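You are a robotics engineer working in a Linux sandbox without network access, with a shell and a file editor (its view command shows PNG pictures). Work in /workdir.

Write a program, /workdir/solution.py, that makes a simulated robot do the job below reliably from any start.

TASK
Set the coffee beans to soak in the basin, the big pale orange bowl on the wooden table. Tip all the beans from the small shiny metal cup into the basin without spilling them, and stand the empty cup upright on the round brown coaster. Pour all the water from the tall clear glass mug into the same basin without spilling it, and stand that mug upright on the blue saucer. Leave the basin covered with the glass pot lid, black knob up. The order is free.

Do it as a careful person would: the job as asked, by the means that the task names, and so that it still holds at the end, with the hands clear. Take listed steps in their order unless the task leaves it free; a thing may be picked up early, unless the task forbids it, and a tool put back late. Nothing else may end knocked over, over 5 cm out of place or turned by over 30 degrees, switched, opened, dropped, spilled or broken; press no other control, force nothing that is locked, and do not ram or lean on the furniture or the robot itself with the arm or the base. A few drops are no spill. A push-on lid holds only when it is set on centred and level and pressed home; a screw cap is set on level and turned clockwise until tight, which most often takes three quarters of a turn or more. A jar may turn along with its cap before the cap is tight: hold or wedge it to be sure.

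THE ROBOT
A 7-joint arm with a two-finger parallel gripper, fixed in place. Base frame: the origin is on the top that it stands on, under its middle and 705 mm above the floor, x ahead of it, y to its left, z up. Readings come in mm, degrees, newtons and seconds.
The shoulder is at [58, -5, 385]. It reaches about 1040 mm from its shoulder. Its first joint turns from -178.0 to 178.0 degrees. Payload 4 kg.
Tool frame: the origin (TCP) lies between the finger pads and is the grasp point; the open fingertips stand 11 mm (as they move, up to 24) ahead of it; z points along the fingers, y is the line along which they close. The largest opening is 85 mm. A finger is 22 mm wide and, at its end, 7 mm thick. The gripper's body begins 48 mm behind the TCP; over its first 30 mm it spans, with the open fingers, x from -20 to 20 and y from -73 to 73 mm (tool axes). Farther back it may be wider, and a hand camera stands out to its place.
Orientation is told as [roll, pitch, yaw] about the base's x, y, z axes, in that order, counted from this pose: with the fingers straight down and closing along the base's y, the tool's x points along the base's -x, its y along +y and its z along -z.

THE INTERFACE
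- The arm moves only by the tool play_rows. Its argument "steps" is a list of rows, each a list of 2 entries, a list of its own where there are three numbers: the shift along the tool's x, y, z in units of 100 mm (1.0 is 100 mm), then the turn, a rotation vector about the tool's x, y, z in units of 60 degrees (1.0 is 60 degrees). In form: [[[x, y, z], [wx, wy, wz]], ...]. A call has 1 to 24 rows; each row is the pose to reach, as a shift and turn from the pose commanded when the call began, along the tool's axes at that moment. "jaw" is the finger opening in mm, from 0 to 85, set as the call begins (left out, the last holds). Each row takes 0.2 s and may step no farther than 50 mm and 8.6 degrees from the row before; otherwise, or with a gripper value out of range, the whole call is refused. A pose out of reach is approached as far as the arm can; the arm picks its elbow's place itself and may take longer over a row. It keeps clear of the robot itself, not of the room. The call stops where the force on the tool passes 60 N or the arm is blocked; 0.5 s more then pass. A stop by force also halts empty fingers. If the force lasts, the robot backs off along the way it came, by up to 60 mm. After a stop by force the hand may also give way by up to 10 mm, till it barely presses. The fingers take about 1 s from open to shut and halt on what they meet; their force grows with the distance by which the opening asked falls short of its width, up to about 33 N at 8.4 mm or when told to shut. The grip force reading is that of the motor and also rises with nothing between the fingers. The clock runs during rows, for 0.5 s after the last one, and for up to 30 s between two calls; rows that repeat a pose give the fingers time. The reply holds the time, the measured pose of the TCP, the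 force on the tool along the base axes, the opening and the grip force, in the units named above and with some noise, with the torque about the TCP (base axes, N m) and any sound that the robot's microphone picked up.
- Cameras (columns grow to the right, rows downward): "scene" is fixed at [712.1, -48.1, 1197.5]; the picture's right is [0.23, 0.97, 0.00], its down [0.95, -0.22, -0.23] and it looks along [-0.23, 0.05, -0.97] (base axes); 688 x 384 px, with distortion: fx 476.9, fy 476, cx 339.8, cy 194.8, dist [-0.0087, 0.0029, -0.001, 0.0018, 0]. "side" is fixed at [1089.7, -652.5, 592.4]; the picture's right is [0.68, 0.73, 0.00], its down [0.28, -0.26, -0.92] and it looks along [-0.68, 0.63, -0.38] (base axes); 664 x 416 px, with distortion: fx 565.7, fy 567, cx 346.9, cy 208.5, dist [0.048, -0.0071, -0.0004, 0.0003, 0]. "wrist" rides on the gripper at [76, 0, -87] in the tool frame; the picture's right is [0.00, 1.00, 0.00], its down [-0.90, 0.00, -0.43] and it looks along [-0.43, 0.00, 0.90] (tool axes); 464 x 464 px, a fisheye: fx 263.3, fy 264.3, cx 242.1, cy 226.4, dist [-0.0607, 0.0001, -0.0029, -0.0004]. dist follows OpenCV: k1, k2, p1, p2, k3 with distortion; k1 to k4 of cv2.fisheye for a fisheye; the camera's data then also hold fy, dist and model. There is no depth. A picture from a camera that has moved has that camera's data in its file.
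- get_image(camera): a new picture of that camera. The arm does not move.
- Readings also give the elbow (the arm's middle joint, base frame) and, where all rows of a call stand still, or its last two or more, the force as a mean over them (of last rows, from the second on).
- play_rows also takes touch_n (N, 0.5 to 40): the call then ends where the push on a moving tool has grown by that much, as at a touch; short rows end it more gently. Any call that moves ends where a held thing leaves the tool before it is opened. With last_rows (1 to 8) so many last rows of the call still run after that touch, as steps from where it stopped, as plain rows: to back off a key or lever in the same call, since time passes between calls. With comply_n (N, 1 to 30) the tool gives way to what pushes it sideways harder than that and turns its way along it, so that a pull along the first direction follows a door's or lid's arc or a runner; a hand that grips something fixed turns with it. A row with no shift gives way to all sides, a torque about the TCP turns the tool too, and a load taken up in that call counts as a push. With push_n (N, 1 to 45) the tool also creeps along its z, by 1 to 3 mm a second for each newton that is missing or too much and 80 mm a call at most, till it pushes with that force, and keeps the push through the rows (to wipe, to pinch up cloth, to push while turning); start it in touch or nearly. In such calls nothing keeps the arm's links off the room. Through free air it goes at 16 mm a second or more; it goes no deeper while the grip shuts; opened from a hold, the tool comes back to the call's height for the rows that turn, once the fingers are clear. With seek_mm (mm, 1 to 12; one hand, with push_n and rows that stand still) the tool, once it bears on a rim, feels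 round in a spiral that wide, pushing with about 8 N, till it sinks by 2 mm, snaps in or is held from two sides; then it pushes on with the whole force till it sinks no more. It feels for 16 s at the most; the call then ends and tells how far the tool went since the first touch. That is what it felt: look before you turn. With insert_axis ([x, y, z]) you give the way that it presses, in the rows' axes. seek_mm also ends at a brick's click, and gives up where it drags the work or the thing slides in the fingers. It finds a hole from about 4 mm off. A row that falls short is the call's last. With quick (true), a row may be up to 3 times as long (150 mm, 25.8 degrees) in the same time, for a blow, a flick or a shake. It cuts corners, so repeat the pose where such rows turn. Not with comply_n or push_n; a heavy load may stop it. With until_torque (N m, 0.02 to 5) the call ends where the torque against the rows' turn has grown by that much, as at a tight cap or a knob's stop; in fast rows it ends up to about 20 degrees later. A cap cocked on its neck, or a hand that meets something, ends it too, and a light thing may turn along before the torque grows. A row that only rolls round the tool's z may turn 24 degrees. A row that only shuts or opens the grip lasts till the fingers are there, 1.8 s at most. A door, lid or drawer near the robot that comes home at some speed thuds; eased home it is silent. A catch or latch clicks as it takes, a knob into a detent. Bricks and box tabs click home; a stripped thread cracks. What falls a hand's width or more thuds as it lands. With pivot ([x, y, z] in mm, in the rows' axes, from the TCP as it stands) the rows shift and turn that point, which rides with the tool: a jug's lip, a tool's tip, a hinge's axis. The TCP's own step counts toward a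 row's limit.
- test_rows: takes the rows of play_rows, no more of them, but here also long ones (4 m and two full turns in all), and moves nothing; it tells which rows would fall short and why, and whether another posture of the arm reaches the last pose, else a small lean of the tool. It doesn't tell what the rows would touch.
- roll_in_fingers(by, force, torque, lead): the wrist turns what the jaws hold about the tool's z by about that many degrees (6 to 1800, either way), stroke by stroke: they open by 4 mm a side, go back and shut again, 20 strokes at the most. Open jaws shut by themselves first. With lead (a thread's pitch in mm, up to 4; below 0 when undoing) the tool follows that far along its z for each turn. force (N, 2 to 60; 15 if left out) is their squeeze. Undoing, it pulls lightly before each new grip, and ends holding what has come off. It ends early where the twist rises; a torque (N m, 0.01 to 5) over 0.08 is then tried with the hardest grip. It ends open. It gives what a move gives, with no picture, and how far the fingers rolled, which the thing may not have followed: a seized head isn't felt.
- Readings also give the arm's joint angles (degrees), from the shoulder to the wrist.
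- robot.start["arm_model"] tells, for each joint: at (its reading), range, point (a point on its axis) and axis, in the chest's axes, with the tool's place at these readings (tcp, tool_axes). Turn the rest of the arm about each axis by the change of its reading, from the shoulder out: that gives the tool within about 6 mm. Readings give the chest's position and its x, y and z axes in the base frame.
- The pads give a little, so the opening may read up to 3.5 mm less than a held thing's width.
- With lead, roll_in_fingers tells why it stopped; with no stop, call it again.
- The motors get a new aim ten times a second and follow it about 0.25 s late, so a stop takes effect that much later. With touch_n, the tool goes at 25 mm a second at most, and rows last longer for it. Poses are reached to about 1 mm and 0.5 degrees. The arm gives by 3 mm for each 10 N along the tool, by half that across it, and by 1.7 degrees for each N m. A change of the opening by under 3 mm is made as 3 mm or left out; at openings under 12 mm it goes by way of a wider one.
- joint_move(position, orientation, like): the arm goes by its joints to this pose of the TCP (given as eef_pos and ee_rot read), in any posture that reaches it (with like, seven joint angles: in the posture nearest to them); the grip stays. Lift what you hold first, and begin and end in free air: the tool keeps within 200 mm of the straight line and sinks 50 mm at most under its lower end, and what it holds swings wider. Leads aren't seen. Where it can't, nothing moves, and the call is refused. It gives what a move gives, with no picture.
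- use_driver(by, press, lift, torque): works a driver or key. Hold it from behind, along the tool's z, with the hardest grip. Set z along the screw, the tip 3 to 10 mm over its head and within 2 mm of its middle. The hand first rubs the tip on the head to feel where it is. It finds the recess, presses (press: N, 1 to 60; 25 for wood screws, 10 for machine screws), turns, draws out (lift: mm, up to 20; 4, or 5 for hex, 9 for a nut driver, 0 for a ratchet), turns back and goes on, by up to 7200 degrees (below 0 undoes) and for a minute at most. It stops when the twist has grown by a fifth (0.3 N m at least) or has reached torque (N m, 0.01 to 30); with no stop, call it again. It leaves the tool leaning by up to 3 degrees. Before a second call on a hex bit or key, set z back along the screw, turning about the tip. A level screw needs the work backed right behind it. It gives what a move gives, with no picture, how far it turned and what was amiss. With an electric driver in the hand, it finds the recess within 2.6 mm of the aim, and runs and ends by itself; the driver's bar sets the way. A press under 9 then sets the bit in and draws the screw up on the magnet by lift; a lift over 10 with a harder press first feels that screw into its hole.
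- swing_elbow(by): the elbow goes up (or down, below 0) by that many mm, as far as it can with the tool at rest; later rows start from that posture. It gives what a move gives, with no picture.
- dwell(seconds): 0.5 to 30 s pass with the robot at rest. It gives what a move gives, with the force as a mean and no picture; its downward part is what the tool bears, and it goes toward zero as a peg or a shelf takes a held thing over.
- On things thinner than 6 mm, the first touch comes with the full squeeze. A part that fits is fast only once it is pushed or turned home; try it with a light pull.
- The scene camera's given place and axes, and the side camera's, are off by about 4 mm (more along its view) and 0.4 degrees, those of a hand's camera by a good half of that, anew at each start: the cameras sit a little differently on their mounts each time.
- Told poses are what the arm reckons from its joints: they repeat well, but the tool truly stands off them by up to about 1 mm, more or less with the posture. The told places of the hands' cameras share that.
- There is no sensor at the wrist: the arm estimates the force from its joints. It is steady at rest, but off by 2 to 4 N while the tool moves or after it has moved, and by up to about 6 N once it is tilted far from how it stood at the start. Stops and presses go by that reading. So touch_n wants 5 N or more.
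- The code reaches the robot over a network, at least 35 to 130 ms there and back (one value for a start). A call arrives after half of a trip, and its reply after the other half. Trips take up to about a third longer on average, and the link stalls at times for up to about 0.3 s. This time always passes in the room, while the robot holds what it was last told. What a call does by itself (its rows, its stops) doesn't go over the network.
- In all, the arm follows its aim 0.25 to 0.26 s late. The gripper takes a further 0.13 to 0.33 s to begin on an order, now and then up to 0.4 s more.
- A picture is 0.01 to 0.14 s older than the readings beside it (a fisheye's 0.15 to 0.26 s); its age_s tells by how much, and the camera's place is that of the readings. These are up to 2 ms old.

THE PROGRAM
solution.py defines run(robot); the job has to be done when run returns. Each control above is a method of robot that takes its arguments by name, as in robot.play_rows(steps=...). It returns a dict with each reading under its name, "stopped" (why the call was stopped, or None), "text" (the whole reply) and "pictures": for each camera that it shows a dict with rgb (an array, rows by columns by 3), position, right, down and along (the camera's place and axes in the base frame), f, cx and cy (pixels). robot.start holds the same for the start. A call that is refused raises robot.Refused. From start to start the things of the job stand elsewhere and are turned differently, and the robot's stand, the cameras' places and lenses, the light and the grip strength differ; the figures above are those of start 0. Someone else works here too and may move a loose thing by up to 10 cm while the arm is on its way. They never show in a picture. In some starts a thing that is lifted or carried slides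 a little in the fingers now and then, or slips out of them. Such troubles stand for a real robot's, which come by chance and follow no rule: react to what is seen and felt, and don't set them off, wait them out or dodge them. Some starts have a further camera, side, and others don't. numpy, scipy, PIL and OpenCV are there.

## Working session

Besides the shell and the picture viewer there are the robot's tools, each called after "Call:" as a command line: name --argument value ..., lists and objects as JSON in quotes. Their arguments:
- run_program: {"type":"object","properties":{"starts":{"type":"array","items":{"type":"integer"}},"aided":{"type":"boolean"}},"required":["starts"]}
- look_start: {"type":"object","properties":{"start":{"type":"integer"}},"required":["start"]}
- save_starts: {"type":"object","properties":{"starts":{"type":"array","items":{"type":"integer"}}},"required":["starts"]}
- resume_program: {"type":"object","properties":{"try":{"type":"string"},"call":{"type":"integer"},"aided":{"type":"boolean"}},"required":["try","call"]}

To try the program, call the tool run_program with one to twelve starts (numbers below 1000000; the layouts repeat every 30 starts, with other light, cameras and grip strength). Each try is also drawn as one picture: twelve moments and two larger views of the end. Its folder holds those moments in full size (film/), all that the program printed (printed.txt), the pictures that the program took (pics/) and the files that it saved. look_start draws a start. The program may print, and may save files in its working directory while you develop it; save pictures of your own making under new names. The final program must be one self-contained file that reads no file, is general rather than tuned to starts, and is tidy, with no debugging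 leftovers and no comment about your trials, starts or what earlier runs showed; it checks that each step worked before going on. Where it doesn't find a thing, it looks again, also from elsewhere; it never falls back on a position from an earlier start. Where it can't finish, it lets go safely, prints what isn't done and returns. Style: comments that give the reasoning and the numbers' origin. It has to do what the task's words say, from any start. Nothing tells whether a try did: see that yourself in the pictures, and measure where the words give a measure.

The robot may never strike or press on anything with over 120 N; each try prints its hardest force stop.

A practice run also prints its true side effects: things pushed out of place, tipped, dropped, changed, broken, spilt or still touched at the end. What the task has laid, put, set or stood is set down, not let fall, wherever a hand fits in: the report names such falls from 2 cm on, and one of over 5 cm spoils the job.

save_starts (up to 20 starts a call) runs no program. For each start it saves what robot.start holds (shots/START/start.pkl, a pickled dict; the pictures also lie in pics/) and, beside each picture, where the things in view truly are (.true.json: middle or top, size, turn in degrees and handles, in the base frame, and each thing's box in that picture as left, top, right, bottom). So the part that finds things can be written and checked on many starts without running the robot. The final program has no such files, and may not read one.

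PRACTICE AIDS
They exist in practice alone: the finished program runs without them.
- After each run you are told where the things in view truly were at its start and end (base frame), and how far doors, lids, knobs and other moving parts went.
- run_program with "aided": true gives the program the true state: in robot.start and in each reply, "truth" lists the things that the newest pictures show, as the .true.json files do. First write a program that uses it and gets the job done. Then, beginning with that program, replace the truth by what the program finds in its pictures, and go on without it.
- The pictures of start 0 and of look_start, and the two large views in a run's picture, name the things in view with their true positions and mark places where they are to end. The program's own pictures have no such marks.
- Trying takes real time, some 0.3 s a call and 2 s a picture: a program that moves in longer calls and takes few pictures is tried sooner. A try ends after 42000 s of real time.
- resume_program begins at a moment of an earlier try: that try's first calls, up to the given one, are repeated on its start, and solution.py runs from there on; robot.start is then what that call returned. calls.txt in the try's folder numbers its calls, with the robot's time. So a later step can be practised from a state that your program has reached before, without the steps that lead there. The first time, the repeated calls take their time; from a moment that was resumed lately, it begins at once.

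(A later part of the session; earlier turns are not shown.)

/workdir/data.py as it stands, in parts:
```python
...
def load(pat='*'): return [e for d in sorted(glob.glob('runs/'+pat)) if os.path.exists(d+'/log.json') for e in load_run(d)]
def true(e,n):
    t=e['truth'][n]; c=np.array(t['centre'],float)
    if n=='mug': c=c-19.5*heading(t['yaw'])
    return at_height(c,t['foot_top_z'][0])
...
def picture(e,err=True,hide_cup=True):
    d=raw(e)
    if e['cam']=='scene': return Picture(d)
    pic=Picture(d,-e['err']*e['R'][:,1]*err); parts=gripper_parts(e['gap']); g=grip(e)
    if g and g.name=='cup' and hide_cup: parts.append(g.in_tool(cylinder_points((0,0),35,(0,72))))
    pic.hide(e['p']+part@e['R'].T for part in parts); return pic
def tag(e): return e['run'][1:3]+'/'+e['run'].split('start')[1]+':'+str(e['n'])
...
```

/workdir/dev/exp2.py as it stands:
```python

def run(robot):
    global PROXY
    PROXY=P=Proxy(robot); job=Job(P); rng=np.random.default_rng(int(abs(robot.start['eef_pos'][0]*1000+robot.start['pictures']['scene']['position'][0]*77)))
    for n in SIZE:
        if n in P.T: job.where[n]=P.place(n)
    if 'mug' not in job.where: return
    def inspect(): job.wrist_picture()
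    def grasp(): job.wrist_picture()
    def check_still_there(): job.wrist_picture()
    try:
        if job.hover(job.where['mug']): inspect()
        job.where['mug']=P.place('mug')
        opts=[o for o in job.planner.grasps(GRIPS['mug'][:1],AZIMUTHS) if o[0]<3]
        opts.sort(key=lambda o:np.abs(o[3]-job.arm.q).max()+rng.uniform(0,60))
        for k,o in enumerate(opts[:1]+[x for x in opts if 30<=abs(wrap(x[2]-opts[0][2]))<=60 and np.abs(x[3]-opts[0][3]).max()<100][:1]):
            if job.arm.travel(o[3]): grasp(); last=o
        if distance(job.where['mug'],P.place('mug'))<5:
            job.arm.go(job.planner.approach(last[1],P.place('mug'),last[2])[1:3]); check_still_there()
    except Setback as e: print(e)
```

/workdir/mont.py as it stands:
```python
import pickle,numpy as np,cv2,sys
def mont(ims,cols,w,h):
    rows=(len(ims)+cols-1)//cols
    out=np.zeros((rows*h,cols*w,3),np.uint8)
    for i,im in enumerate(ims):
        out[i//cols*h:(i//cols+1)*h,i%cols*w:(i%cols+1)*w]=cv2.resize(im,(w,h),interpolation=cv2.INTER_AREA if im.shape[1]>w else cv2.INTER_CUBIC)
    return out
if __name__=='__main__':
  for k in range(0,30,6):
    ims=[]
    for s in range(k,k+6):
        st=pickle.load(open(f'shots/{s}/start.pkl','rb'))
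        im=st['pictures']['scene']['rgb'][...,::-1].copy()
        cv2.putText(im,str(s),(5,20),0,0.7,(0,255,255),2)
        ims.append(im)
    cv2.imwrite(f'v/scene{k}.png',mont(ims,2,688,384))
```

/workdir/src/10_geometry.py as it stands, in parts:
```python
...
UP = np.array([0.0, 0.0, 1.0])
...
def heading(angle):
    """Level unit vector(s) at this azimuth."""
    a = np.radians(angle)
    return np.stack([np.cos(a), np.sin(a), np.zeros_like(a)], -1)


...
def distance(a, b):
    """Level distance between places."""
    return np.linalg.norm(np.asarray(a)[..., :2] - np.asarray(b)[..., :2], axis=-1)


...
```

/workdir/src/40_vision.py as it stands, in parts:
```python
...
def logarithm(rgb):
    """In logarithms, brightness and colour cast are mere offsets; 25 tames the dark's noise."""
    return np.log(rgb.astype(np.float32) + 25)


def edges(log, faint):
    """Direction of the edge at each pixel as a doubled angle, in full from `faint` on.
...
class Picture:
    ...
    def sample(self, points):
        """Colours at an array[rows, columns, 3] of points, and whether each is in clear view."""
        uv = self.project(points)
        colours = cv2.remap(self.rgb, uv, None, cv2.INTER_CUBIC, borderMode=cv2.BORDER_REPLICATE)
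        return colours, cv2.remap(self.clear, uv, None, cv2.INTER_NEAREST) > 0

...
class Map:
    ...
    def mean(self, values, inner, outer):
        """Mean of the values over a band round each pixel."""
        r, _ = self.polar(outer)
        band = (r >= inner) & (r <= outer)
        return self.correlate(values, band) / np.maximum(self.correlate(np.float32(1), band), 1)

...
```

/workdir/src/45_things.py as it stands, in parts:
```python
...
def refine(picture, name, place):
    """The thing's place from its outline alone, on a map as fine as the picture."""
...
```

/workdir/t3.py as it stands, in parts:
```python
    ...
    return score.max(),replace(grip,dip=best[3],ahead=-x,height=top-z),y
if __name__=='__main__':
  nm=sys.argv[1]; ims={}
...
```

Call:
run_program --starts '[3,5,6,7,9,10,11,12,13,15,16,17]' --aided true

```text
start 3: the program ran to its end; ended at 15 s after 9 calls; force stops 0; side effects: none; picture: runs/011_start3/film.png
truly, at the start (base frame, mm): cup of coffee beans middle [407.0, -69.0, 35.0], turned -138.0 degrees; popcorn bowl middle [468.0, -240.0, 43.0], turned -179.0 degrees; cork coaster middle [261.0, -139.0, 3.0], turned 161.0 degrees; glass mug middle [517.0, -743.0, 75.0], turned 19.0 degrees; saucer middle [227.0, -690.0, 8.0], turned -131.0 degrees; glass pot lid middle [150.0, -350.0, 28.0], turned -90.0 degrees
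truly, at the end (base frame, mm): cup of coffee beans middle [407.0, -69.0, 35.0], turned -138.0 degrees; popcorn bowl middle [468.0, -240.0, 43.0], turned -179.0 degrees; cork coaster middle [261.0, -139.0, 3.0], turned 161.0 degrees; glass mug middle [517.0, -743.0, 75.0], turned 19.0 degrees; saucer middle [227.0, -690.0, 8.0], turned -131.0 degrees; glass pot lid middle [150.0, -350.0, 28.0], turned -90.0 degrees
    [1] 4.4 joint hover [ 498.7 -737.2  314.6] F[-1.5 -1.7  2.5] gap 85.3 0.0  
    [3] 7.5 joint run [ 494.9 -738.1  214.3] F[-1.5 -0.5  1.5] gap 85.3 0.0  
    [5] 9.5 joint run [ 495.2 -737.7  379.6] F[-2.1 -2.3  0.5] gap 85.3 0.0  
    [6] 12.7 joint run [ 490.1 -740.5  214.6] F[-0.7 -1.   2.3] gap 85.3 0.1  
    [8] 14.9 play_ run [ 440.8 -693.   102.5] F[-1.  -0.8  0.9] gap 85.3 0.1

start 5: the program ran to its end; ended at 17 s after 8 calls; force stops 0; side effects: none; picture: runs/011_start5/film.png
truly, at the start (base frame, mm): cup of coffee beans middle [207.0, 189.0, 35.0], turned -136.0 degrees; popcorn bowl middle [631.0, 3.0, 43.0], turned 47.0 degrees; cork coaster middle [252.0, 387.0, 3.0], turned -60.0 degrees; glass mug middle [860.0, -131.0, 75.0], turned -163.0 degrees; saucer middle [547.0, -462.0, 8.0], turned 40.0 degrees; glass pot lid middle [354.0, -141.0, 28.0], turned -45.0 degrees
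truly, at the end (base frame, mm): cup of coffee beans middle [207.0, 189.0, 35.0], turned -136.0 degrees; popcorn bowl middle [631.0, 3.0, 43.0], turned 47.0 degrees; cork coaster middle [252.0, 387.0, 3.0], turned -60.0 degrees; glass mug middle [860.0, -131.0, 75.0], turned -163.0 degrees; saucer middle [547.0, -462.0, 8.0], turned 40.0 degrees; glass pot lid middle [354.0, -141.0, 28.0], turned -45.0 degrees
    [1] 5.7 joint hover [833.4 -99.1 318.8] F[-2.6  2.  -0.2] gap 85.1 0.0  
    [3] 8.7 joint run [ 872.7 -114.5  215.2] F[-3.4  2.2  1.6] gap 85.1 0.0  
    [5] 14.4 joint run [ 866.6 -125.1  214.4] F[-2.5  1.3  0.4] gap 85.1 0.0  
    [7] 17.0 play_ run [ 797.3 -125.6  103. ] F[-5.9  0.8 -0.4] gap 85.1 0.1

start 6: the program ran to its end; ended at 17 s after 9 calls; force stops 0; side effects: none; picture: runs/011_start6/film.png
truly, at the start (base frame, mm): cup of coffee beans middle [409.0, -171.0, 35.0], turned 170.0 degrees; popcorn bowl middle [436.0, -414.0, 43.0], turned 169.0 degrees; cork coaster middle [471.0, 7.0, 3.0], turned 2.0 degrees; glass mug middle [361.0, -756.0, 75.0], turned -12.0 degrees; saucer middle [116.0, -570.0, 8.0], turned 92.0 degrees; glass pot lid middle [150.0, -350.0, 28.0], turned -90.0 degrees
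truly, at the end (base frame, mm): cup of coffee beans middle [409.0, -171.0, 35.0], turned 170.0 degrees; popcorn bowl middle [436.0, -414.0, 43.0], turned 169.0 degrees; cork coaster middle [471.0, 7.0, 3.0], turned 2.0 degrees; glass mug middle [361.0, -756.0, 75.0], turned -12.0 degrees; saucer middle [116.0, -570.0, 8.0], turned 92.0 degrees; glass pot lid middle [150.0, -350.0, 28.0], turned -90.0 degrees
    [1] 6.1 joint hover [ 341.6 -700.4  318.8] F[-1.1 -1.9  2.2] gap 85.2 0.0  
    [3] 9.4 joint run [ 348.4 -741.4  214.8] F[-2.8 -1.7  2.5] gap 85.2 0.0  
    [5] 11.3 joint run [ 347.2 -741.6  380.1] F[-0.9 -1.3  2.6] gap 85.2 0.0  
    [6] 14.5 joint run [ 341.2 -739.6  214.6] F[-1.9 -3.3  3. ] gap 85.2 0.1  
    [8] 16.9 play_ run [ 343.4 -671.3  102.6] F[-2.3 -1.9  3.4] gap 85.2 0.0

start 7: the program ran to its end; ended at 16 s after 8 calls; force stops 0; side effects: none; picture: runs/011_start7/film.png
truly, at the start (base frame, mm): cup of coffee beans middle [367.0, 84.0, 35.0], turned -140.0 degrees; popcorn bowl middle [479.0, -384.0, 43.0], turned 174.0 degrees; cork coaster middle [328.0, -97.0, 3.0], turned -63.0 degrees; glass mug middle [383.0, -724.0, 75.0], turned 88.0 degrees; saucer middle [187.0, -662.0, 8.0], turned -65.0 degrees; glass pot lid middle [150.0, -350.0, 28.0], turned -90.0 degrees
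truly, at the end (base frame, mm): cup of coffee beans middle [367.0, 84.0, 35.0], turned -140.0 degrees; popcorn bowl middle [479.0, -384.0, 43.0], turned 174.0 degrees; cork coaster middle [328.0, -97.0, 3.0], turned -63.0 degrees; glass mug middle [383.0, -724.0, 75.0], turned 88.0 degrees; saucer middle [187.0, -662.0, 8.0], turned -65.0 degrees; glass pot lid middle [150.0, -350.0, 28.0], turned -90.0 degrees
    [1] 4.3 joint hover [ 382.4 -691.7  318.6] F[ 2.1  0.4 -0.5] gap 85.3 0.0  
    [3] 7.4 joint run [ 382.4 -731.2  214.4] F[ 1.9  0.3 -1.1] gap 85.3 0.2  
    [5] 12.6 joint run [ 372.1 -737.3  214.9] F[ 0.5 -2.8 -0.2] gap 85.3 0.0  
    [7] 15.6 play_ run [ 313.2 -702.9  102.1] F[ 0.2 -3.4  1.2] gap 85.3 0.0

start 9: the program ran to its end; ended at 17 s after 9 calls; force stops 0; side effects: none; picture: runs/011_start9/film.png
truly, at the start (base frame, mm): cup of coffee beans middle [463.0, 28.0, 35.0], turned -31.0 degrees; popcorn bowl middle [388.0, -386.0, 43.0], turned -76.0 degrees; cork coaster middle [285.0, 80.0, 3.0], turned -160.0 degrees; glass mug middle [405.0, -663.0, 75.0], turned -32.0 degrees; saucer middle [67.0, -637.0, 8.0], turned 64.0 degrees; glass pot lid middle [150.0, -350.0, 28.0], turned -90.0 degrees
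truly, at the end (base frame, mm): cup of coffee beans middle [463.0, 28.0, 35.0], turned -31.0 degrees; popcorn bowl middle [388.0, -386.0, 43.0], turned -76.0 degrees; cork coaster middle [285.0, 80.0, 3.0], turned -160.0 degrees; glass mug middle [405.0, -663.0, 75.0], turned -32.0 degrees; saucer middle [67.0, -637.0, 8.0], turned 64.0 degrees; glass pot lid middle [150.0, -350.0, 28.0], turned -90.0 degrees
    [1] 3.8 joint hover [ 414.7 -607.8  318.8] F[0.2 1.2 0. ] gap 85.3 0.0  
    [3] 6.3 joint run [ 395.1 -641.8  214.9] F[0.3 1.3 0.2] gap 85.3 0.1  
    [5] 8.1 joint run [ 394.7 -641.7  380.2] F[ 1.8  1.7 -1.7] gap 85.3 0.2  
    [6] 14.1 joint run [ 382.4 -642.2  214.8] F[ 0.3 -0.2  0.9] gap 85.3 0.1  
    [8] 16.4 play_ run [ 347.4 -582.6  102.5] F[0.9 0.9 0.8] gap 85.3 0.1

start 10: the program ran to its end; ended at 15 s after 9 calls; force stops 0; side effects: none; picture: runs/011_start10/film.png
truly, at the start (base frame, mm): cup of coffee beans middle [445.0, 185.0, 35.0], turned 89.0 degrees; popcorn bowl middle [591.0, 62.0, 43.0], turned 39.0 degrees; cork coaster middle [187.0, 219.0, 3.0], turned 60.0 degrees; glass mug middle [818.0, -99.0, 75.0], turned -71.0 degrees; saucer middle [520.0, -297.0, 8.0], turned -180.0 degrees; glass pot lid middle [354.0, -141.0, 28.0], turned -45.0 degrees
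truly, at the end (base frame, mm): cup of coffee beans middle [445.0, 185.0, 35.0], turned 89.0 degrees; popcorn bowl middle [591.0, 62.0, 43.0], turned 39.0 degrees; cork coaster middle [187.0, 219.0, 3.0], turned 60.0 degrees; glass mug middle [818.0, -99.0, 75.0], turned -71.0 degrees; saucer middle [520.0, -297.0, 8.0], turned -180.0 degrees; glass pot lid middle [354.0, -141.0, 28.0], turned -45.0 degrees
    [1] 4.5 joint hover [ 766.6 -106.8  318.9] F[-2.9 -1.5 -0.5] gap 85.3 0.0  
    [3] 7.7 joint run [799.3 -83.7 214.6] F[-4.7 -2.2 -0.9] gap 85.3 0.2  
    [5] 9.9 joint run [799.7 -83.9 380.3] F[-4.1 -4.2 -1.2] gap 85.3 0.1  
    [6] 12.7 joint run [803.1 -89.5 214.9] F[-4.1 -4.6 -1.4] gap 85.3 0.2  
    [8] 14.8 play_ run [ 755.  -138.3  102. ] F[-7.6 -7.1 -2.5] gap 85.3 0.1

start 11: the program crashed; ended at 4 s after 2 calls; force stops 0; side effects: none; picture: runs/011_start11/film.png
truly, at the start (base frame, mm): cup of coffee beans middle [503.0, 241.0, 35.0], turned 114.0 degrees; popcorn bowl middle [615.0, -45.0, 43.0], turned 46.0 degrees; cork coaster middle [187.0, 209.0, 3.0], turned 1.0 degrees; glass mug middle [811.0, -92.0, 75.0], turned 75.0 degrees; saucer middle [624.0, -468.0, 8.0], turned -99.0 degrees; glass pot lid middle [354.0, -141.0, 28.0], turned -45.0 degrees
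truly, at the end (base frame, mm): cup of coffee beans middle [503.0, 241.0, 35.0], turned 114.0 degrees; popcorn bowl middle [615.0, -45.0, 43.0], turned 46.0 degrees; cork coaster middle [187.0, 209.0, 3.0], turned 1.0 degrees; glass mug middle [811.0, -92.0, 75.0], turned 75.0 degrees; saucer middle [624.0, -468.0, 8.0], turned -99.0 degrees; glass pot lid middle [354.0, -141.0, 28.0], turned -45.0 degrees
    [1] 3.7 joint hover [780.3 -65.3 319.8] F[-0.7  0.   1.8] gap 85.3 0.0  
Traceback (most recent call last):
  File "solution.py", line 1368, in run
    job.arm.go(job.planner.approach(last[1],P.place('mug'),last[2])[1:3]); check_still_there()
                                    ^^^^
UnboundLocalError: cannot access local variable 'last' where it is not associated with a value

start 12: the program ran to its end; ended at 18 s after 9 calls; force stops 0; side effects: none; picture: runs/011_start12/film.png
truly, at the start (base frame, mm): cup of coffee beans middle [451.0, -163.0, 35.0], turned -13.0 degrees; popcorn bowl middle [372.0, -330.0, 43.0], turned -93.0 degrees; cork coaster middle [293.0, 163.0, 3.0], turned -138.0 degrees; glass mug middle [512.0, -723.0, 75.0], turned -39.0 degrees; saucer middle [249.0, -685.0, 8.0], turned 61.0 degrees; glass pot lid middle [150.0, -300.0, 28.0], turned -90.0 degrees
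truly, at the end (base frame, mm): cup of coffee beans middle [451.0, -163.0, 35.0], turned -13.0 degrees; popcorn bowl middle [372.0, -330.0, 43.0], turned -93.0 degrees; cork coaster middle [293.0, 163.0, 3.0], turned -138.0 degrees; glass mug middle [512.0, -723.0, 75.0], turned -39.0 degrees; saucer middle [249.0, -685.0, 8.0], turned 61.0 degrees; glass pot lid middle [150.0, -300.0, 28.0], turned -90.0 degrees
    [1] 3.7 joint hover [ 497.2 -658.7  319.1] F[-2.  -0.4  0.7] gap 85.1 0.1  
    [3] 7.7 joint run [ 494.1 -699.   214.6] F[-2.   0.1  1.1] gap 85.1 0.0  
    [5] 9.7 joint run [ 493.9 -699.   380.3] F[-0.8 -0.5 -1.4] gap 85.1 0.0  
    [6] 15.3 joint run [ 484.2 -707.7  214.2] F[-1.  -0.6  0.9] gap 85.1 0.1  
    [8] 17.6 play_ run [ 419.2 -690.5  103. ] F[-0.7 -2.7  0.5] gap 85.1 0.0

start 13: the program ran to its end; ended at 13 s after 8 calls; force stops 0; side effects: none; picture: runs/011_start13/film.png
truly, at the start (base frame, mm): cup of coffee beans middle [406.0, -118.0, 35.0], turned -2.0 degrees; popcorn bowl middle [434.0, -316.0, 43.0], turned -119.0 degrees; cork coaster middle [454.0, -4.0, 3.0], turned 40.0 degrees; glass mug middle [419.0, -667.0, 75.0], turned -92.0 degrees; saucer middle [123.0, -768.0, 8.0], turned -122.0 degrees; glass pot lid middle [150.0, -350.0, 28.0], turned -90.0 degrees
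truly, at the end (base frame, mm): cup of coffee beans middle [406.0, -118.0, 35.0], turned -2.0 degrees; popcorn bowl middle [434.0, -316.0, 43.0], turned -119.0 degrees; cork coaster middle [454.0, -4.0, 3.0], turned 40.0 degrees; glass mug middle [419.0, -667.0, 75.0], turned -92.0 degrees; saucer middle [123.0, -768.0, 8.0], turned -122.0 degrees; glass pot lid middle [150.0, -350.0, 28.0], turned -90.0 degrees
    [1] 3.7 joint hover [ 445.5 -602.8  319.1] F[ 0.2  1.8 -0.2] gap 85.2 0.0  
    [3] 6.4 joint run [ 423.5 -635.7  213.7] F[-0.4  1.7  0.5] gap 85.2 0.0  
    [5] 10.4 joint run [ 410.6 -638.8  215.6] F[-0.4 -1.  -0.7] gap 85.2 0.0  
    [7] 13.0 play_ run [ 362.9 -590.1  101.2] F[-0.1  0.5  0.4] gap 85.2 0.0

start 15: the program ran to its end; ended at 14 s after 7 calls; force stops 0; side effects: none; picture: runs/011_start15/film.png
truly, at the start (base frame, mm): cup of coffee beans middle [370.0, -203.0, 35.0], turned -177.0 degrees; popcorn bowl middle [404.0, -417.0, 43.0], turned -173.0 degrees; cork coaster middle [508.0, 36.0, 3.0], turned 25.0 degrees; glass mug middle [525.0, -809.0, 75.0], turned -86.0 degrees; saucer middle [206.0, -626.0, 8.0], turned -74.0 degrees; glass pot lid middle [150.0, -350.0, 28.0], turned -90.0 degrees
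truly, at the end (base frame, mm): cup of coffee beans middle [370.0, -203.0, 35.0], turned -177.0 degrees; popcorn bowl middle [404.0, -417.0, 43.0], turned -173.0 degrees; cork coaster middle [508.0, 36.0, 3.0], turned 25.0 degrees; glass mug middle [525.0, -809.0, 75.0], turned -86.0 degrees; saucer middle [206.0, -626.0, 8.0], turned -74.0 degrees; glass pot lid middle [150.0, -350.0, 28.0], turned -90.0 degrees
    [1] 4.5 joint travel [ 620.7 -390.5  386.6] F[-0.6 -0.5 -0.9] gap 85.1 0.1  
    [2] 8.9 joint travel [ 517.4 -779.7  315.5] F[-0.7 -0.7 -0.5] gap 85.1 0.0  
    [4] 11.5 joint run [ 514.7 -781.   214.7] F[-1.1  0.3  0.9] gap 85.1 0.0  
    [6] 13.9 play_ run [ 466.1 -732.7  102.1] F[-2.2  0.   1. ] gap 85.1 0.0

start 16: the program ran to its end; ended at 19 s after 9 calls; force stops 0; side effects: none; picture: runs/011_start16/film.png
truly, at the start (base frame, mm): cup of coffee beans middle [382.0, -100.0, 35.0], turned 146.0 degrees; popcorn bowl middle [446.0, -283.0, 43.0], turned -6.0 degrees; cork coaster middle [391.0, 104.0, 3.0], turned -146.0 degrees; glass mug middle [477.0, -515.0, 75.0], turned 161.0 degrees; saucer middle [59.0, -606.0, 8.0], turned 37.0 degrees; glass pot lid middle [150.0, -300.0, 28.0], turned -90.0 degrees
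truly, at the end (base frame, mm): cup of coffee beans middle [382.0, -100.0, 35.0], turned 146.0 degrees; popcorn bowl middle [446.0, -283.0, 43.0], turned -6.0 degrees; cork coaster middle [391.0, 104.0, 3.0], turned -146.0 degrees; glass mug middle [477.0, -515.0, 75.0], turned 161.0 degrees; saucer middle [59.0, -606.0, 8.0], turned 37.0 degrees; glass pot lid middle [150.0, -300.0, 28.0], turned -90.0 degrees
    [1] 3.7 joint hover [ 521.  -475.6  319.1] F[-1.8  0.  -1.3] gap 85.3 0.0  
    [3] 8.4 joint run [ 487.1 -512.5  379.9] F[-0.5 -1.5 -1. ] gap 85.3 0.0  
    [4] 10.6 joint run [ 487.4 -512.9  214.5] F[-0.7 -0.9  0.2] gap 85.3 0.0  
    [6] 16.2 joint run [ 483.  -521.4  214.9] F[ 1.2 -1.2  0.1] gap 85.3 0.0  
    [8] 18.5 play_ run [ 413.9 -521.1  102.5] F[ 0.3 -3.3  1.1] gap 85.3 0.1

start 17: the program ran to its end; ended at 15 s after 8 calls; force stops 0; side effects: none; picture: runs/011_start17/film.png
truly, at the start (base frame, mm): cup of coffee beans middle [319.0, 40.0, 35.0], turned 149.0 degrees; popcorn bowl middle [487.0, -287.0, 43.0], turned -78.0 degrees; cork coaster middle [466.0, 7.0, 3.0], turned 129.0 degrees; glass mug middle [389.0, -822.0, 75.0], turned -113.0 degrees; saucer middle [129.0, -676.0, 8.0], turned -169.0 degrees; glass pot lid middle [150.0, -350.0, 28.0], turned -90.0 degrees
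truly, at the end (base frame, mm): cup of coffee beans middle [319.0, 40.0, 35.0], turned 149.0 degrees; popcorn bowl middle [487.0, -287.0, 43.0], turned -78.0 degrees; cork coaster middle [466.0, 7.0, 3.0], turned 129.0 degrees; glass mug middle [389.0, -822.0, 75.0], turned -113.0 degrees; saucer middle [129.0, -676.0, 8.0], turned -169.0 degrees; glass pot lid middle [150.0, -350.0, 28.0], turned -90.0 degrees
    [1] 3.4 joint hover [ 396.8 -791.7  314.4] F[ 0.2 -2.1  0.7] gap 85.3 0.1  
    [3] 6.8 joint run [ 396.4 -791.5  214.3] F[-0.1 -1.8  1.5] gap 85.3 0.1  
    [5] 12.3 joint run [ 388.1 -795.6  214.4] F[ 0.  -2.3  1.5] gap 85.3 0.1  
    [7] 14.8 play_ run [ 339.2 -746.7  102.8] F[ 0.  -1.7  0.7] gap 85.3 0.1
```

```bash
cd /workdir; sed -i "s/GRIPS\['mug'\]\[:1\],AZIMUTHS) if o\[0\]<3\]/GRIPS['mug'],AZIMUTHS) if o[0]<4]/; s/if distance(job.where\['mug'\],P.place('mug'))<5:/if opts and distance(job.where['mug'],P.place('mug'))<5:/" dev/exp2.py; cat src/*.py dev/harness.py dev/exp2.py > solution.py
```

```text
(no output)
```

Call:
run_program --starts '[18,20,21,22,23,24,25,26,27,28,29,31]' --aided true

```text
start 18: the program ran to its end; ended at 14 s after 9 calls; force stops 0; side effects: none; picture: runs/012_start18/film.png
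truly, at the start (base frame, mm): cup of coffee beans middle [428.0, -217.0, 35.0], turned 49.0 degrees; popcorn bowl middle [419.0, -484.0, 43.0], turned 36.0 degrees; cork coaster middle [455.0, -3.0, 3.0], turned -2.0 degrees; glass mug middle [334.0, -780.0, 75.0], turned 103.0 degrees; saucer middle [136.0, -702.0, 8.0], turned -68.0 degrees; glass pot lid middle [150.0, -350.0, 28.0], turned -90.0 degrees
truly, at the end (base frame, mm): cup of coffee beans middle [428.0, -217.0, 35.0], turned 49.0 degrees; popcorn bowl middle [419.0, -484.0, 43.0], turned 36.0 degrees; cork coaster middle [455.0, -3.0, 3.0], turned -2.0 degrees; glass mug middle [334.0, -780.0, 75.0], turned 103.0 degrees; saucer middle [136.0, -702.0, 8.0], turned -68.0 degrees; glass pot lid middle [150.0, -350.0, 28.0], turned -90.0 degrees
    [1] 4.4 joint hover [ 337.5 -746.7  318.8] F[ 0.4  0.6 -2. ] gap 85.2 0.1  
    [3] 7.2 joint run [ 341.8 -786.8  215.1] F[ 0.1  1.9 -0.9] gap 85.2 0.1  
    [5] 9.0 joint run [ 341.8 -786.9  380.1] F[ 0.4  2.  -1.8] gap 85.2 0.1  
    [6] 12.1 joint run [ 335.3 -787.   214.4] F[ 0.8  1.7 -1.1] gap 85.2 0.0  
    [8] 14.3 play_ run [ 317.1 -721.1  103.5] F[1.  2.6 0.4] gap 85.2 0.0

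start 20: the program ran to its end; ended at 11 s after 8 calls; force stops 0; side effects: none; picture: runs/012_start20/film.png
truly, at the start (base frame, mm): cup of coffee beans middle [428.0, -61.0, 35.0], turned -69.0 degrees; popcorn bowl middle [466.0, -336.0, 43.0], turned 13.0 degrees; cork coaster middle [304.0, -6.0, 3.0], turned 29.0 degrees; glass mug middle [305.0, -546.0, 75.0], turned 53.0 degrees; saucer middle [100.0, -548.0, 8.0], turned -9.0 degrees; glass pot lid middle [150.0, -300.0, 28.0], turned -90.0 degrees
truly, at the end (base frame, mm): cup of coffee beans middle [428.0, -61.0, 35.0], turned -69.0 degrees; popcorn bowl middle [466.0, -336.0, 43.0], turned 13.0 degrees; cork coaster middle [304.0, -6.0, 3.0], turned 29.0 degrees; glass mug middle [305.0, -546.0, 75.0], turned 53.0 degrees; saucer middle [100.0, -548.0, 8.0], turned -9.0 degrees; glass pot lid middle [150.0, -300.0, 28.0], turned -90.0 degrees
    [1] 2.4 joint hover [ 337.  -485.2  336.9] F[ 0.3 -0.8 -0.5] gap 85.2 0.2  
    [3] 5.4 joint run [ 303.8 -555.3  214.8] F[-0.2 -1.6  0.4] gap 85.2 0.0  
    [5] 9.2 joint run [ 297.  -549.9  214.6] F[-2.6  1.3  0.4] gap 85.2 0.0  
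    [7] 11.3 play_ run [ 314.  -483.3  118.6] F[-0.2  0.4  1.6] gap 85.2 0.1

start 21: the program ran to its end; ended at 19 s after 9 calls; force stops 0; side effects: none; picture: runs/012_start21/film.png
truly, at the start (base frame, mm): cup of coffee beans middle [513.0, 42.0, 35.0], turned -143.0 degrees; popcorn bowl middle [458.0, -390.0, 43.0], turned 169.0 degrees; cork coaster middle [388.0, 82.0, 3.0], turned 39.0 degrees; glass mug middle [418.0, -629.0, 75.0], turned -53.0 degrees; saucer middle [212.0, -696.0, 8.0], turned -50.0 degrees; glass pot lid middle [150.0, -350.0, 28.0], turned -90.0 degrees
truly, at the end (base frame, mm): cup of coffee beans middle [513.0, 42.0, 35.0], turned -143.0 degrees; popcorn bowl middle [458.0, -390.0, 43.0], turned 169.0 degrees; cork coaster middle [388.0, 82.0, 3.0], turned 39.0 degrees; glass mug middle [418.0, -629.0, 75.0], turned -53.0 degrees; saucer middle [212.0, -696.0, 8.0], turned -50.0 degrees; glass pot lid middle [150.0, -350.0, 28.0], turned -90.0 degrees
    [1] 3.6 joint hover [ 432.7 -568.4  319.3] F[-0.9  2.  -1.1] gap 85.1 0.1  
    [3] 5.1 joint run [ 431.6 -569.3  380.1] F[ 1.   0.9 -1.1] gap 85.1 0.0  
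    [4] 10.6 joint run [ 399.9 -603.1  214.7] F[ 0.4  1.5 -0.9] gap 85.1 0.0  
    [6] 16.4 joint run [ 395.9 -607.7  214.4] F[ 0.2  0.7 -1.6] gap 85.1 0.0  
    [8] 18.7 play_ run [ 334.9 -572.3  103.4] F[ 0.9 -0.2 -1.8] gap 85.1 0.0

start 22: the program ran to its end; ended at 15 s after 9 calls; force stops 0; side effects: none; picture: runs/012_start22/film.png
truly, at the start (base frame, mm): cup of coffee beans middle [463.0, -5.0, 35.0], turned -11.0 degrees; popcorn bowl middle [394.0, -402.0, 43.0], turned -86.0 degrees; cork coaster middle [470.0, -131.0, 3.0], turned -68.0 degrees; glass mug middle [331.0, -759.0, 75.0], turned -135.0 degrees; saucer middle [73.0, -727.0, 8.0], turned -69.0 degrees; glass pot lid middle [150.0, -350.0, 28.0], turned -90.0 degrees
truly, at the end (base frame, mm): cup of coffee beans middle [463.0, -5.0, 35.0], turned -11.0 degrees; popcorn bowl middle [394.0, -402.0, 43.0], turned -86.0 degrees; cork coaster middle [470.0, -131.0, 3.0], turned -68.0 degrees; glass mug middle [331.0, -759.0, 75.0], turned -135.0 degrees; saucer middle [73.0, -727.0, 8.0], turned -69.0 degrees; glass pot lid middle [150.0, -350.0, 28.0], turned -90.0 degrees
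    [1] 4.6 joint hover [ 344.9 -693.3  318.6] F[-0.2  0.9  1.6] gap 85.3 0.1  
    [3] 7.9 joint run [ 351.  -735.   215.2] F[ 0.7 -1.5  0.6] gap 85.3 0.1  
    [5] 9.7 joint run [ 351.2 -734.8  379.4] F[-2.7 -0.2  0.3] gap 85.3 0.1  
    [6] 13.0 joint run [ 344.6 -732.8  214.7] F[ 0.9 -2.7 -0.1] gap 85.3 0.0  
    [8] 15.3 play_ run [ 345.5 -664.6  103.1] F[ 0.4 -1.6  0.4] gap 85.3 0.1

start 23: the program ran to its end; ended at 17 s after 11 calls; force stops 0; side effects: none; picture: runs/012_start23/film.png
truly, at the start (base frame, mm): cup of coffee beans middle [352.0, 34.0, 35.0], turned 60.0 degrees; popcorn bowl middle [426.0, -365.0, 43.0], turned -25.0 degrees; cork coaster middle [276.0, -132.0, 3.0], turned -59.0 degrees; glass mug middle [377.0, -783.0, 75.0], turned -109.0 degrees; saucer middle [171.0, -727.0, 8.0], turned 111.0 degrees; glass pot lid middle [150.0, -350.0, 28.0], turned -90.0 degrees
truly, at the end (base frame, mm): cup of coffee beans middle [352.0, 34.0, 35.0], turned 60.0 degrees; popcorn bowl middle [426.0, -365.0, 43.0], turned -25.0 degrees; cork coaster middle [276.0, -132.0, 3.0], turned -59.0 degrees; glass mug middle [377.0, -783.0, 75.0], turned -109.0 degrees; saucer middle [171.0, -727.0, 8.0], turned 111.0 degrees; glass pot lid middle [150.0, -350.0, 28.0], turned -90.0 degrees
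    [1] 3.1 joint hover [ 383.4 -712.6  318.3] F[-1.4 -0.2  0.8] gap 85.1 0.0  
    [3] 5.7 joint run [ 386.8 -752.7  215.3] F[ 1.4 -2.2  1.1] gap 85.1 0.1  
    [5] 7.5 joint run [ 385.9 -753.2  380.8] F[ 1.2 -2.9  0.5] gap 85.1 0.0  
    [6] 10.0 joint travel [ 359.3 -758.   289.7] F[ 1.8 -1.2  0.3] gap 85.1 0.1  
    [7] 12.6 joint travel [ 374.3 -755.7  380.2] F[ 0.5 -1.9 -1.8] gap 85.1 0.0  
    [8] 14.3 joint run [ 374.9 -755.9  214.3] F[-1.4 -1.8 -0.2] gap 85.1 0.0  
    [10] 16.5 play_ run [ 325.6 -706.8  102. ] F[-0.2 -1.6  0.2] gap 85.1 0.0

start 24: the program ran to its end; ended at 20 s after 12 calls; force stops 0; side effects: none; picture: runs/012_start24/film.png
truly, at the start (base frame, mm): cup of coffee beans middle [541.0, 50.0, 35.0], turned -5.0 degrees; popcorn bowl middle [438.0, -259.0, 43.0], turned -68.0 degrees; cork coaster middle [306.0, 97.0, 3.0], turned 98.0 degrees; glass mug middle [338.0, -727.0, 75.0], turned -147.0 degrees; saucer middle [137.0, -540.0, 8.0], turned -93.0 degrees; glass pot lid middle [150.0, -300.0, 28.0], turned -90.0 degrees
truly, at the end (base frame, mm): cup of coffee beans middle [541.0, 50.0, 35.0], turned -5.0 degrees; popcorn bowl middle [438.0, -259.0, 43.0], turned -68.0 degrees; cork coaster middle [306.0, 97.0, 3.0], turned 98.0 degrees; glass mug middle [338.0, -727.0, 75.0], turned -147.0 degrees; saucer middle [137.0, -540.0, 8.0], turned -93.0 degrees; glass pot lid middle [150.0, -300.0, 28.0], turned -90.0 degrees
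    [1] 3.6 joint hover [ 354.7 -664.1  319. ] F[-1.3 -0.7 -0.9] gap 85.3 0.2  
    [3] 6.9 joint run [ 345.8 -707.9  379.9] F[-1.4 -2.3 -0.9] gap 85.3 0.1  
    [4] 8.7 joint run [ 345.7 -707.9  214.3] F[-2.6 -0.5 -0.9] gap 85.3 0.0  
    [6] 10.6 joint run [ 345.9 -708.   380.4] F[-1.6 -0.3 -1.2] gap 85.3 0.1  
    [7] 13.3 joint travel [ 338.4 -701.1  265.7] F[-0.7  0.4  0.1] gap 85.3 0.0  
    [8] 16.0 joint travel [ 357.7 -704.2  380.4] F[-2.5  0.2 -1.2] gap 85.3 0.0  
    [9] 17.9 joint run [ 357.5 -704.2  214.4] F[-1.3  0.1  0.1] gap 85.3 0.1  
    [11] 20.0 play_ run [ 375.9 -638.3  118.8] F[-1.8 -0.1 -1.7] gap 85.3 0.1

start 25: the program ran to its end; ended at 26 s after 11 calls; force stops 0; side effects: none; picture: runs/012_start25/film.png
truly, at the start (base frame, mm): cup of coffee beans middle [305.0, 274.0, 35.0], turned 75.0 degrees; popcorn bowl middle [640.0, 35.0, 43.0], turned -69.0 degrees; cork coaster middle [210.0, 189.0, 3.0], turned 68.0 degrees; glass mug middle [896.0, -232.0, 75.0], turned -7.0 degrees; saucer middle [583.0, -291.0, 8.0], turned 151.0 degrees; glass pot lid middle [354.0, -141.0, 28.0], turned -45.0 degrees
truly, at the end (base frame, mm): cup of coffee beans middle [305.0, 274.0, 35.0], turned 75.0 degrees; popcorn bowl middle [640.0, 35.0, 43.0], turned -69.0 degrees; cork coaster middle [210.0, 189.0, 3.0], turned 68.0 degrees; glass mug middle [896.0, -232.0, 75.0], turned -7.0 degrees; saucer middle [583.0, -291.0, 8.0], turned 151.0 degrees; glass pot lid middle [354.0, -141.0, 28.0], turned -45.0 degrees
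    [1] 6.8 joint hover [ 824.  -229.6  319.3] F[-1.6  1.   1.4] gap 85.0 0.0  
    [3] 10.0 joint run [ 866.1 -223.4  380.8] F[-1.4  0.   0.4] gap 85.0 0.2  
    [4] 12.0 joint run [ 865.9 -223.2  214.1] F[-1.4  1.   1.8] gap 85.0 0.0  
    [6] 15.6 joint run [ 763.3 -207.9  903.4] F[-3.4  1.   2.5] gap 85.0 0.0  
    [7] 19.6 joint run [ 709.2 -137.1  953.9] F[-2.1  0.3  2.1] gap 85.0 0.1  
    [8] 23.4 joint run [ 865.9 -236.   215. ] F[-2.3  0.8  2.3] gap 85.0 0.2  
    [10] 25.8 play_ run [ 807.2 -269.6  118.3] F[-2.  -0.7  2.3] gap 85.0 0.1

start 26: the program ran to its end; ended at 16 s after 10 calls; force stops 0; side effects: none; picture: runs/012_start26/film.png
truly, at the start (base frame, mm): cup of coffee beans middle [692.0, 163.0, 35.0], turned -73.0 degrees; popcorn bowl middle [518.0, -135.0, 43.0], turned 79.0 degrees; cork coaster middle [488.0, 202.0, 3.0], turned 79.0 degrees; glass mug middle [230.0, -472.0, 75.0], turned -54.0 degrees; saucer middle [102.0, -239.0, 8.0], turned 155.0 degrees; glass pot lid middle [283.0, 71.0, 28.0], turned -135.0 degrees
truly, at the end (base frame, mm): cup of coffee beans middle [692.0, 163.0, 35.0], turned -73.0 degrees; popcorn bowl middle [518.0, -135.0, 43.0], turned 79.0 degrees; cork coaster middle [488.0, 202.0, 3.0], turned 79.0 degrees; glass mug middle [230.0, -472.0, 75.0], turned -54.0 degrees; saucer middle [102.0, -239.0, 8.0], turned 155.0 degrees; glass pot lid middle [283.0, 71.0, 28.0], turned -135.0 degrees
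    [1] 2.6 joint travel [ 477.4 -192.5  318.4] F[-0.1  0.6  0.7] gap 85.3 0.1  
    [2] 5.1 joint travel [ 142.  -500.2  336.2] F[-0.3 -0.7 -0.1] gap 85.3 0.1  
    [4] 8.4 joint run [ 206.4 -459.6  215.1] F[-1.6 -1.5 -1.4] gap 85.3 0.1  
    [6] 11.6 joint run [ 206.6 -453.   380.2] F[-0.9 -1.1 -2.1] gap 85.3 0.1  
    [7] 13.8 joint run [ 207.  -452.8  213.9] F[-1.5 -1.  -0.9] gap 85.3 0.1  
    [9] 15.9 play_ run [ 140.1 -435.2  119. ] F[-0.8 -1.1 -1.7] gap 85.3 0.1

start 27: the program ran to its end; ended at 9 s after 6 calls; force stops 0; side effects: none; picture: runs/012_start27/film.png
truly, at the start (base frame, mm): cup of coffee beans middle [400.0, 206.0, 35.0], turned 23.0 degrees; popcorn bowl middle [474.0, -210.0, 43.0], turned -77.0 degrees; cork coaster middle [228.0, 81.0, 3.0], turned 55.0 degrees; glass mug middle [529.0, -504.0, 75.0], turned -82.0 degrees; saucer middle [317.0, -586.0, 8.0], turned -139.0 degrees; glass pot lid middle [27.0, -309.0, 28.0], turned 92.0 degrees
truly, at the end (base frame, mm): cup of coffee beans middle [400.0, 206.0, 35.0], turned 23.0 degrees; popcorn bowl middle [474.0, -210.0, 43.0], turned -77.0 degrees; cork coaster middle [228.0, 81.0, 3.0], turned 55.0 degrees; glass mug middle [529.0, -504.0, 75.0], turned -82.0 degrees; saucer middle [317.0, -586.0, 8.0], turned -139.0 degrees; glass pot lid middle [27.0, -309.0, 28.0], turned 92.0 degrees
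    [1] 3.8 joint hover [ 552.6 -439.8  319.1] F[ 0.4 -0.6 -0.7] gap 85.2 0.0  
    [3] 6.5 joint run [ 533.1 -473.9  214.6] F[-0.4  0.  -2.4] gap 85.2 0.1  
    [5] 8.6 play_ run [ 565.1 -415.7  102.2] F[ 0.3  1.2 -4.3] gap 85.2 0.1

start 28: the program ran to its end; ended at 14 s after 7 calls; force stops 0; side effects: none; picture: runs/012_start28/film.png
truly, at the start (base frame, mm): cup of coffee beans middle [317.0, 9.0, 35.0], turned -119.0 degrees; popcorn bowl middle [470.0, -466.0, 43.0], turned 96.0 degrees; cork coaster middle [399.0, -141.0, 3.0], turned 45.0 degrees; glass mug middle [508.0, -659.0, 75.0], turned 119.0 degrees; saucer middle [245.0, -669.0, 8.0], turned 12.0 degrees; glass pot lid middle [150.0, -350.0, 28.0], turned -90.0 degrees
truly, at the end (base frame, mm): cup of coffee beans middle [317.0, 9.0, 35.0], turned -119.0 degrees; popcorn bowl middle [470.0, -466.0, 43.0], turned 96.0 degrees; cork coaster middle [399.0, -141.0, 3.0], turned 45.0 degrees; glass mug middle [508.0, -659.0, 75.0], turned 119.0 degrees; saucer middle [245.0, -669.0, 8.0], turned 12.0 degrees; glass pot lid middle [150.0, -350.0, 28.0], turned -90.0 degrees
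    [1] 3.9 joint hover [ 517.2 -623.6  319.3] F[-0.8 -0.9 -0.5] gap 85.1 0.1  
    [3] 8.0 joint travel [ 554.5 -832.   420.3] F[-2.9 -0.3  0.9] gap 85.1 0.1  
    [4] 11.8 joint travel [ 505.7 -672.5  214.7] F[ 1.9 -1.4  1.8] gap 85.1 0.1  
    [6] 14.0 play_ run [ 438.3 -656.4  118.6] F[ 1.9 -0.5  2.4] gap 85.1 0.1

start 29: the program ran to its end; ended at 16 s after 9 calls; force stops 0; side effects: none; picture: runs/012_start29/film.png
truly, at the start (base frame, mm): cup of coffee beans middle [502.0, 181.0, 35.0], turned -115.0 degrees; popcorn bowl middle [663.0, 14.0, 43.0], turned 40.0 degrees; cork coaster middle [172.0, 278.0, 3.0], turned -100.0 degrees; glass mug middle [917.0, -253.0, 75.0], turned -39.0 degrees; saucer middle [506.0, -143.0, 8.0], turned -178.0 degrees; glass pot lid middle [322.0, 58.0, 28.0], turned 65.0 degrees
truly, at the end (base frame, mm): cup of coffee beans middle [502.0, 181.0, 35.0], turned -115.0 degrees; popcorn bowl middle [663.0, 14.0, 43.0], turned 40.0 degrees; cork coaster middle [172.0, 278.0, 3.0], turned -100.0 degrees; glass mug middle [917.0, -253.0, 75.0], turned -39.0 degrees; saucer middle [506.0, -143.0, 8.0], turned -178.0 degrees; glass pot lid middle [322.0, 58.0, 28.0], turned 65.0 degrees
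    [1] 5.1 joint hover [ 891.2 -234.4  314.8] F[ 0.3 -0.6 -0.5] gap 85.2 0.1  
    [3] 7.2 joint run [ 893.5 -231.8  214.6] F[-1.1  0.4  1.3] gap 85.2 0.1  
    [5] 12.3 joint run [ 889.7 -240.9  380.3] F[ 0.3  0.  -0.3] gap 85.2 0.1  
    [6] 14.0 joint run [ 889.5 -241.2  214.8] F[ 0.8 -0.6  1.5] gap 85.2 0.1  
    [8] 16.1 play_ run [ 821.1 -240.3  103.2] F[ 0.8  0.5 -1.4] gap 85.2 0.1

start 31: the program ran to its end; ended at 20 s after 10 calls; force stops 0; side effects: none; picture: runs/012_start31/film.png
truly, at the start (base frame, mm): cup of coffee beans middle [455.0, 104.0, 35.0], turned -26.0 degrees; popcorn bowl middle [457.0, -252.0, 43.0], turned 131.0 degrees; cork coaster middle [398.0, -35.0, 3.0], turned -113.0 degrees; glass mug middle [485.0, -778.0, 75.0], turned 127.0 degrees; saucer middle [209.0, -682.0, 8.0], turned -140.0 degrees; glass pot lid middle [150.0, -300.0, 28.0], turned -90.0 degrees
truly, at the end (base frame, mm): cup of coffee beans middle [455.0, 104.0, 35.0], turned -26.0 degrees; popcorn bowl middle [457.0, -252.0, 43.0], turned 131.0 degrees; cork coaster middle [398.0, -35.0, 3.0], turned -113.0 degrees; glass mug middle [485.0, -778.0, 75.0], turned 127.0 degrees; saucer middle [209.0, -682.0, 8.0], turned -140.0 degrees; glass pot lid middle [150.0, -300.0, 28.0], turned -90.0 degrees
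    [1] 4.3 joint travel [ 630.3 -367.9  355. ] F[-1.   2.  -0.7] gap 85.2 0.1  
    [2] 8.8 joint travel [ 490.2 -783.   315.2] F[-1.2 -0.2 -1.6] gap 85.2 0.1  
    [4] 11.7 joint run [ 497.2 -781.2  214.6] F[-3.5  0.5 -1.4] gap 85.2 0.1  
    [6] 15.5 joint run [ 490.3 -783.1  380.6] F[-1.   0.8 -0.4] gap 85.2 0.0  
    [7] 17.4 joint run [ 490.7 -783.2  214.1] F[-1.5 -1.5 -0.5] gap 85.2 0.0  
    [9] 19.6 play_ run [ 455.9 -723.2  119.4] F[-2.4 -0.8 -2. ] gap 85.2 0.1
```

```bash
cd /workdir; cat > t5.py <<'E'
from data import *
D=load()
ES=[e for e in D if e['cam']=='wrist' and e['who'][1] in('grasp','inspect') and 'mug' in e['truth'] and distance(e['pos'],true(e,'mug'))<130 and not e['held'] and true(e,'mug')[2]<2]
if __name__=='__main__':
  ims=[];A=[]
  for e in ES:
    pic=picture(e); pl=refine(pic,'mug',true(e,'mug')); h=e['truth']['mug']['yaw']
    v,u=np.mgrid[-25:25:.5,30:105:.5]
    pts=pl+u[...,None]*heading(h)+v[...,None]*heading(h+90)+123*UP
    rgb,cl=pic.sample(pts); im=rgb[...,::-1].copy(); im[~cl]//=3; cv2.putText(im,tag(e),(1,10),0,.35,(0,255,255),1); ims.append(im)
    L=logarithm(rgb); c,s=edges(L[::2,::2],.01); A.append((L-L.mean((0,1)),c))
  print(len(ims))
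  L=np.mean([a[0] for a in A],0); ims.append((128+L*600).clip(0,255).astype(np.uint8)[...,::-1])
  c=np.mean([a[1] for a in A],0); ims.append(np.dstack([(128+c*150).clip(0,255).astype(np.uint8)]*3))
  cv2.imwrite('v/t.png',mont(ims,10,165,110))
E
OMP_NUM_THREADS=1 python3 t5.py
```

```text
92
```

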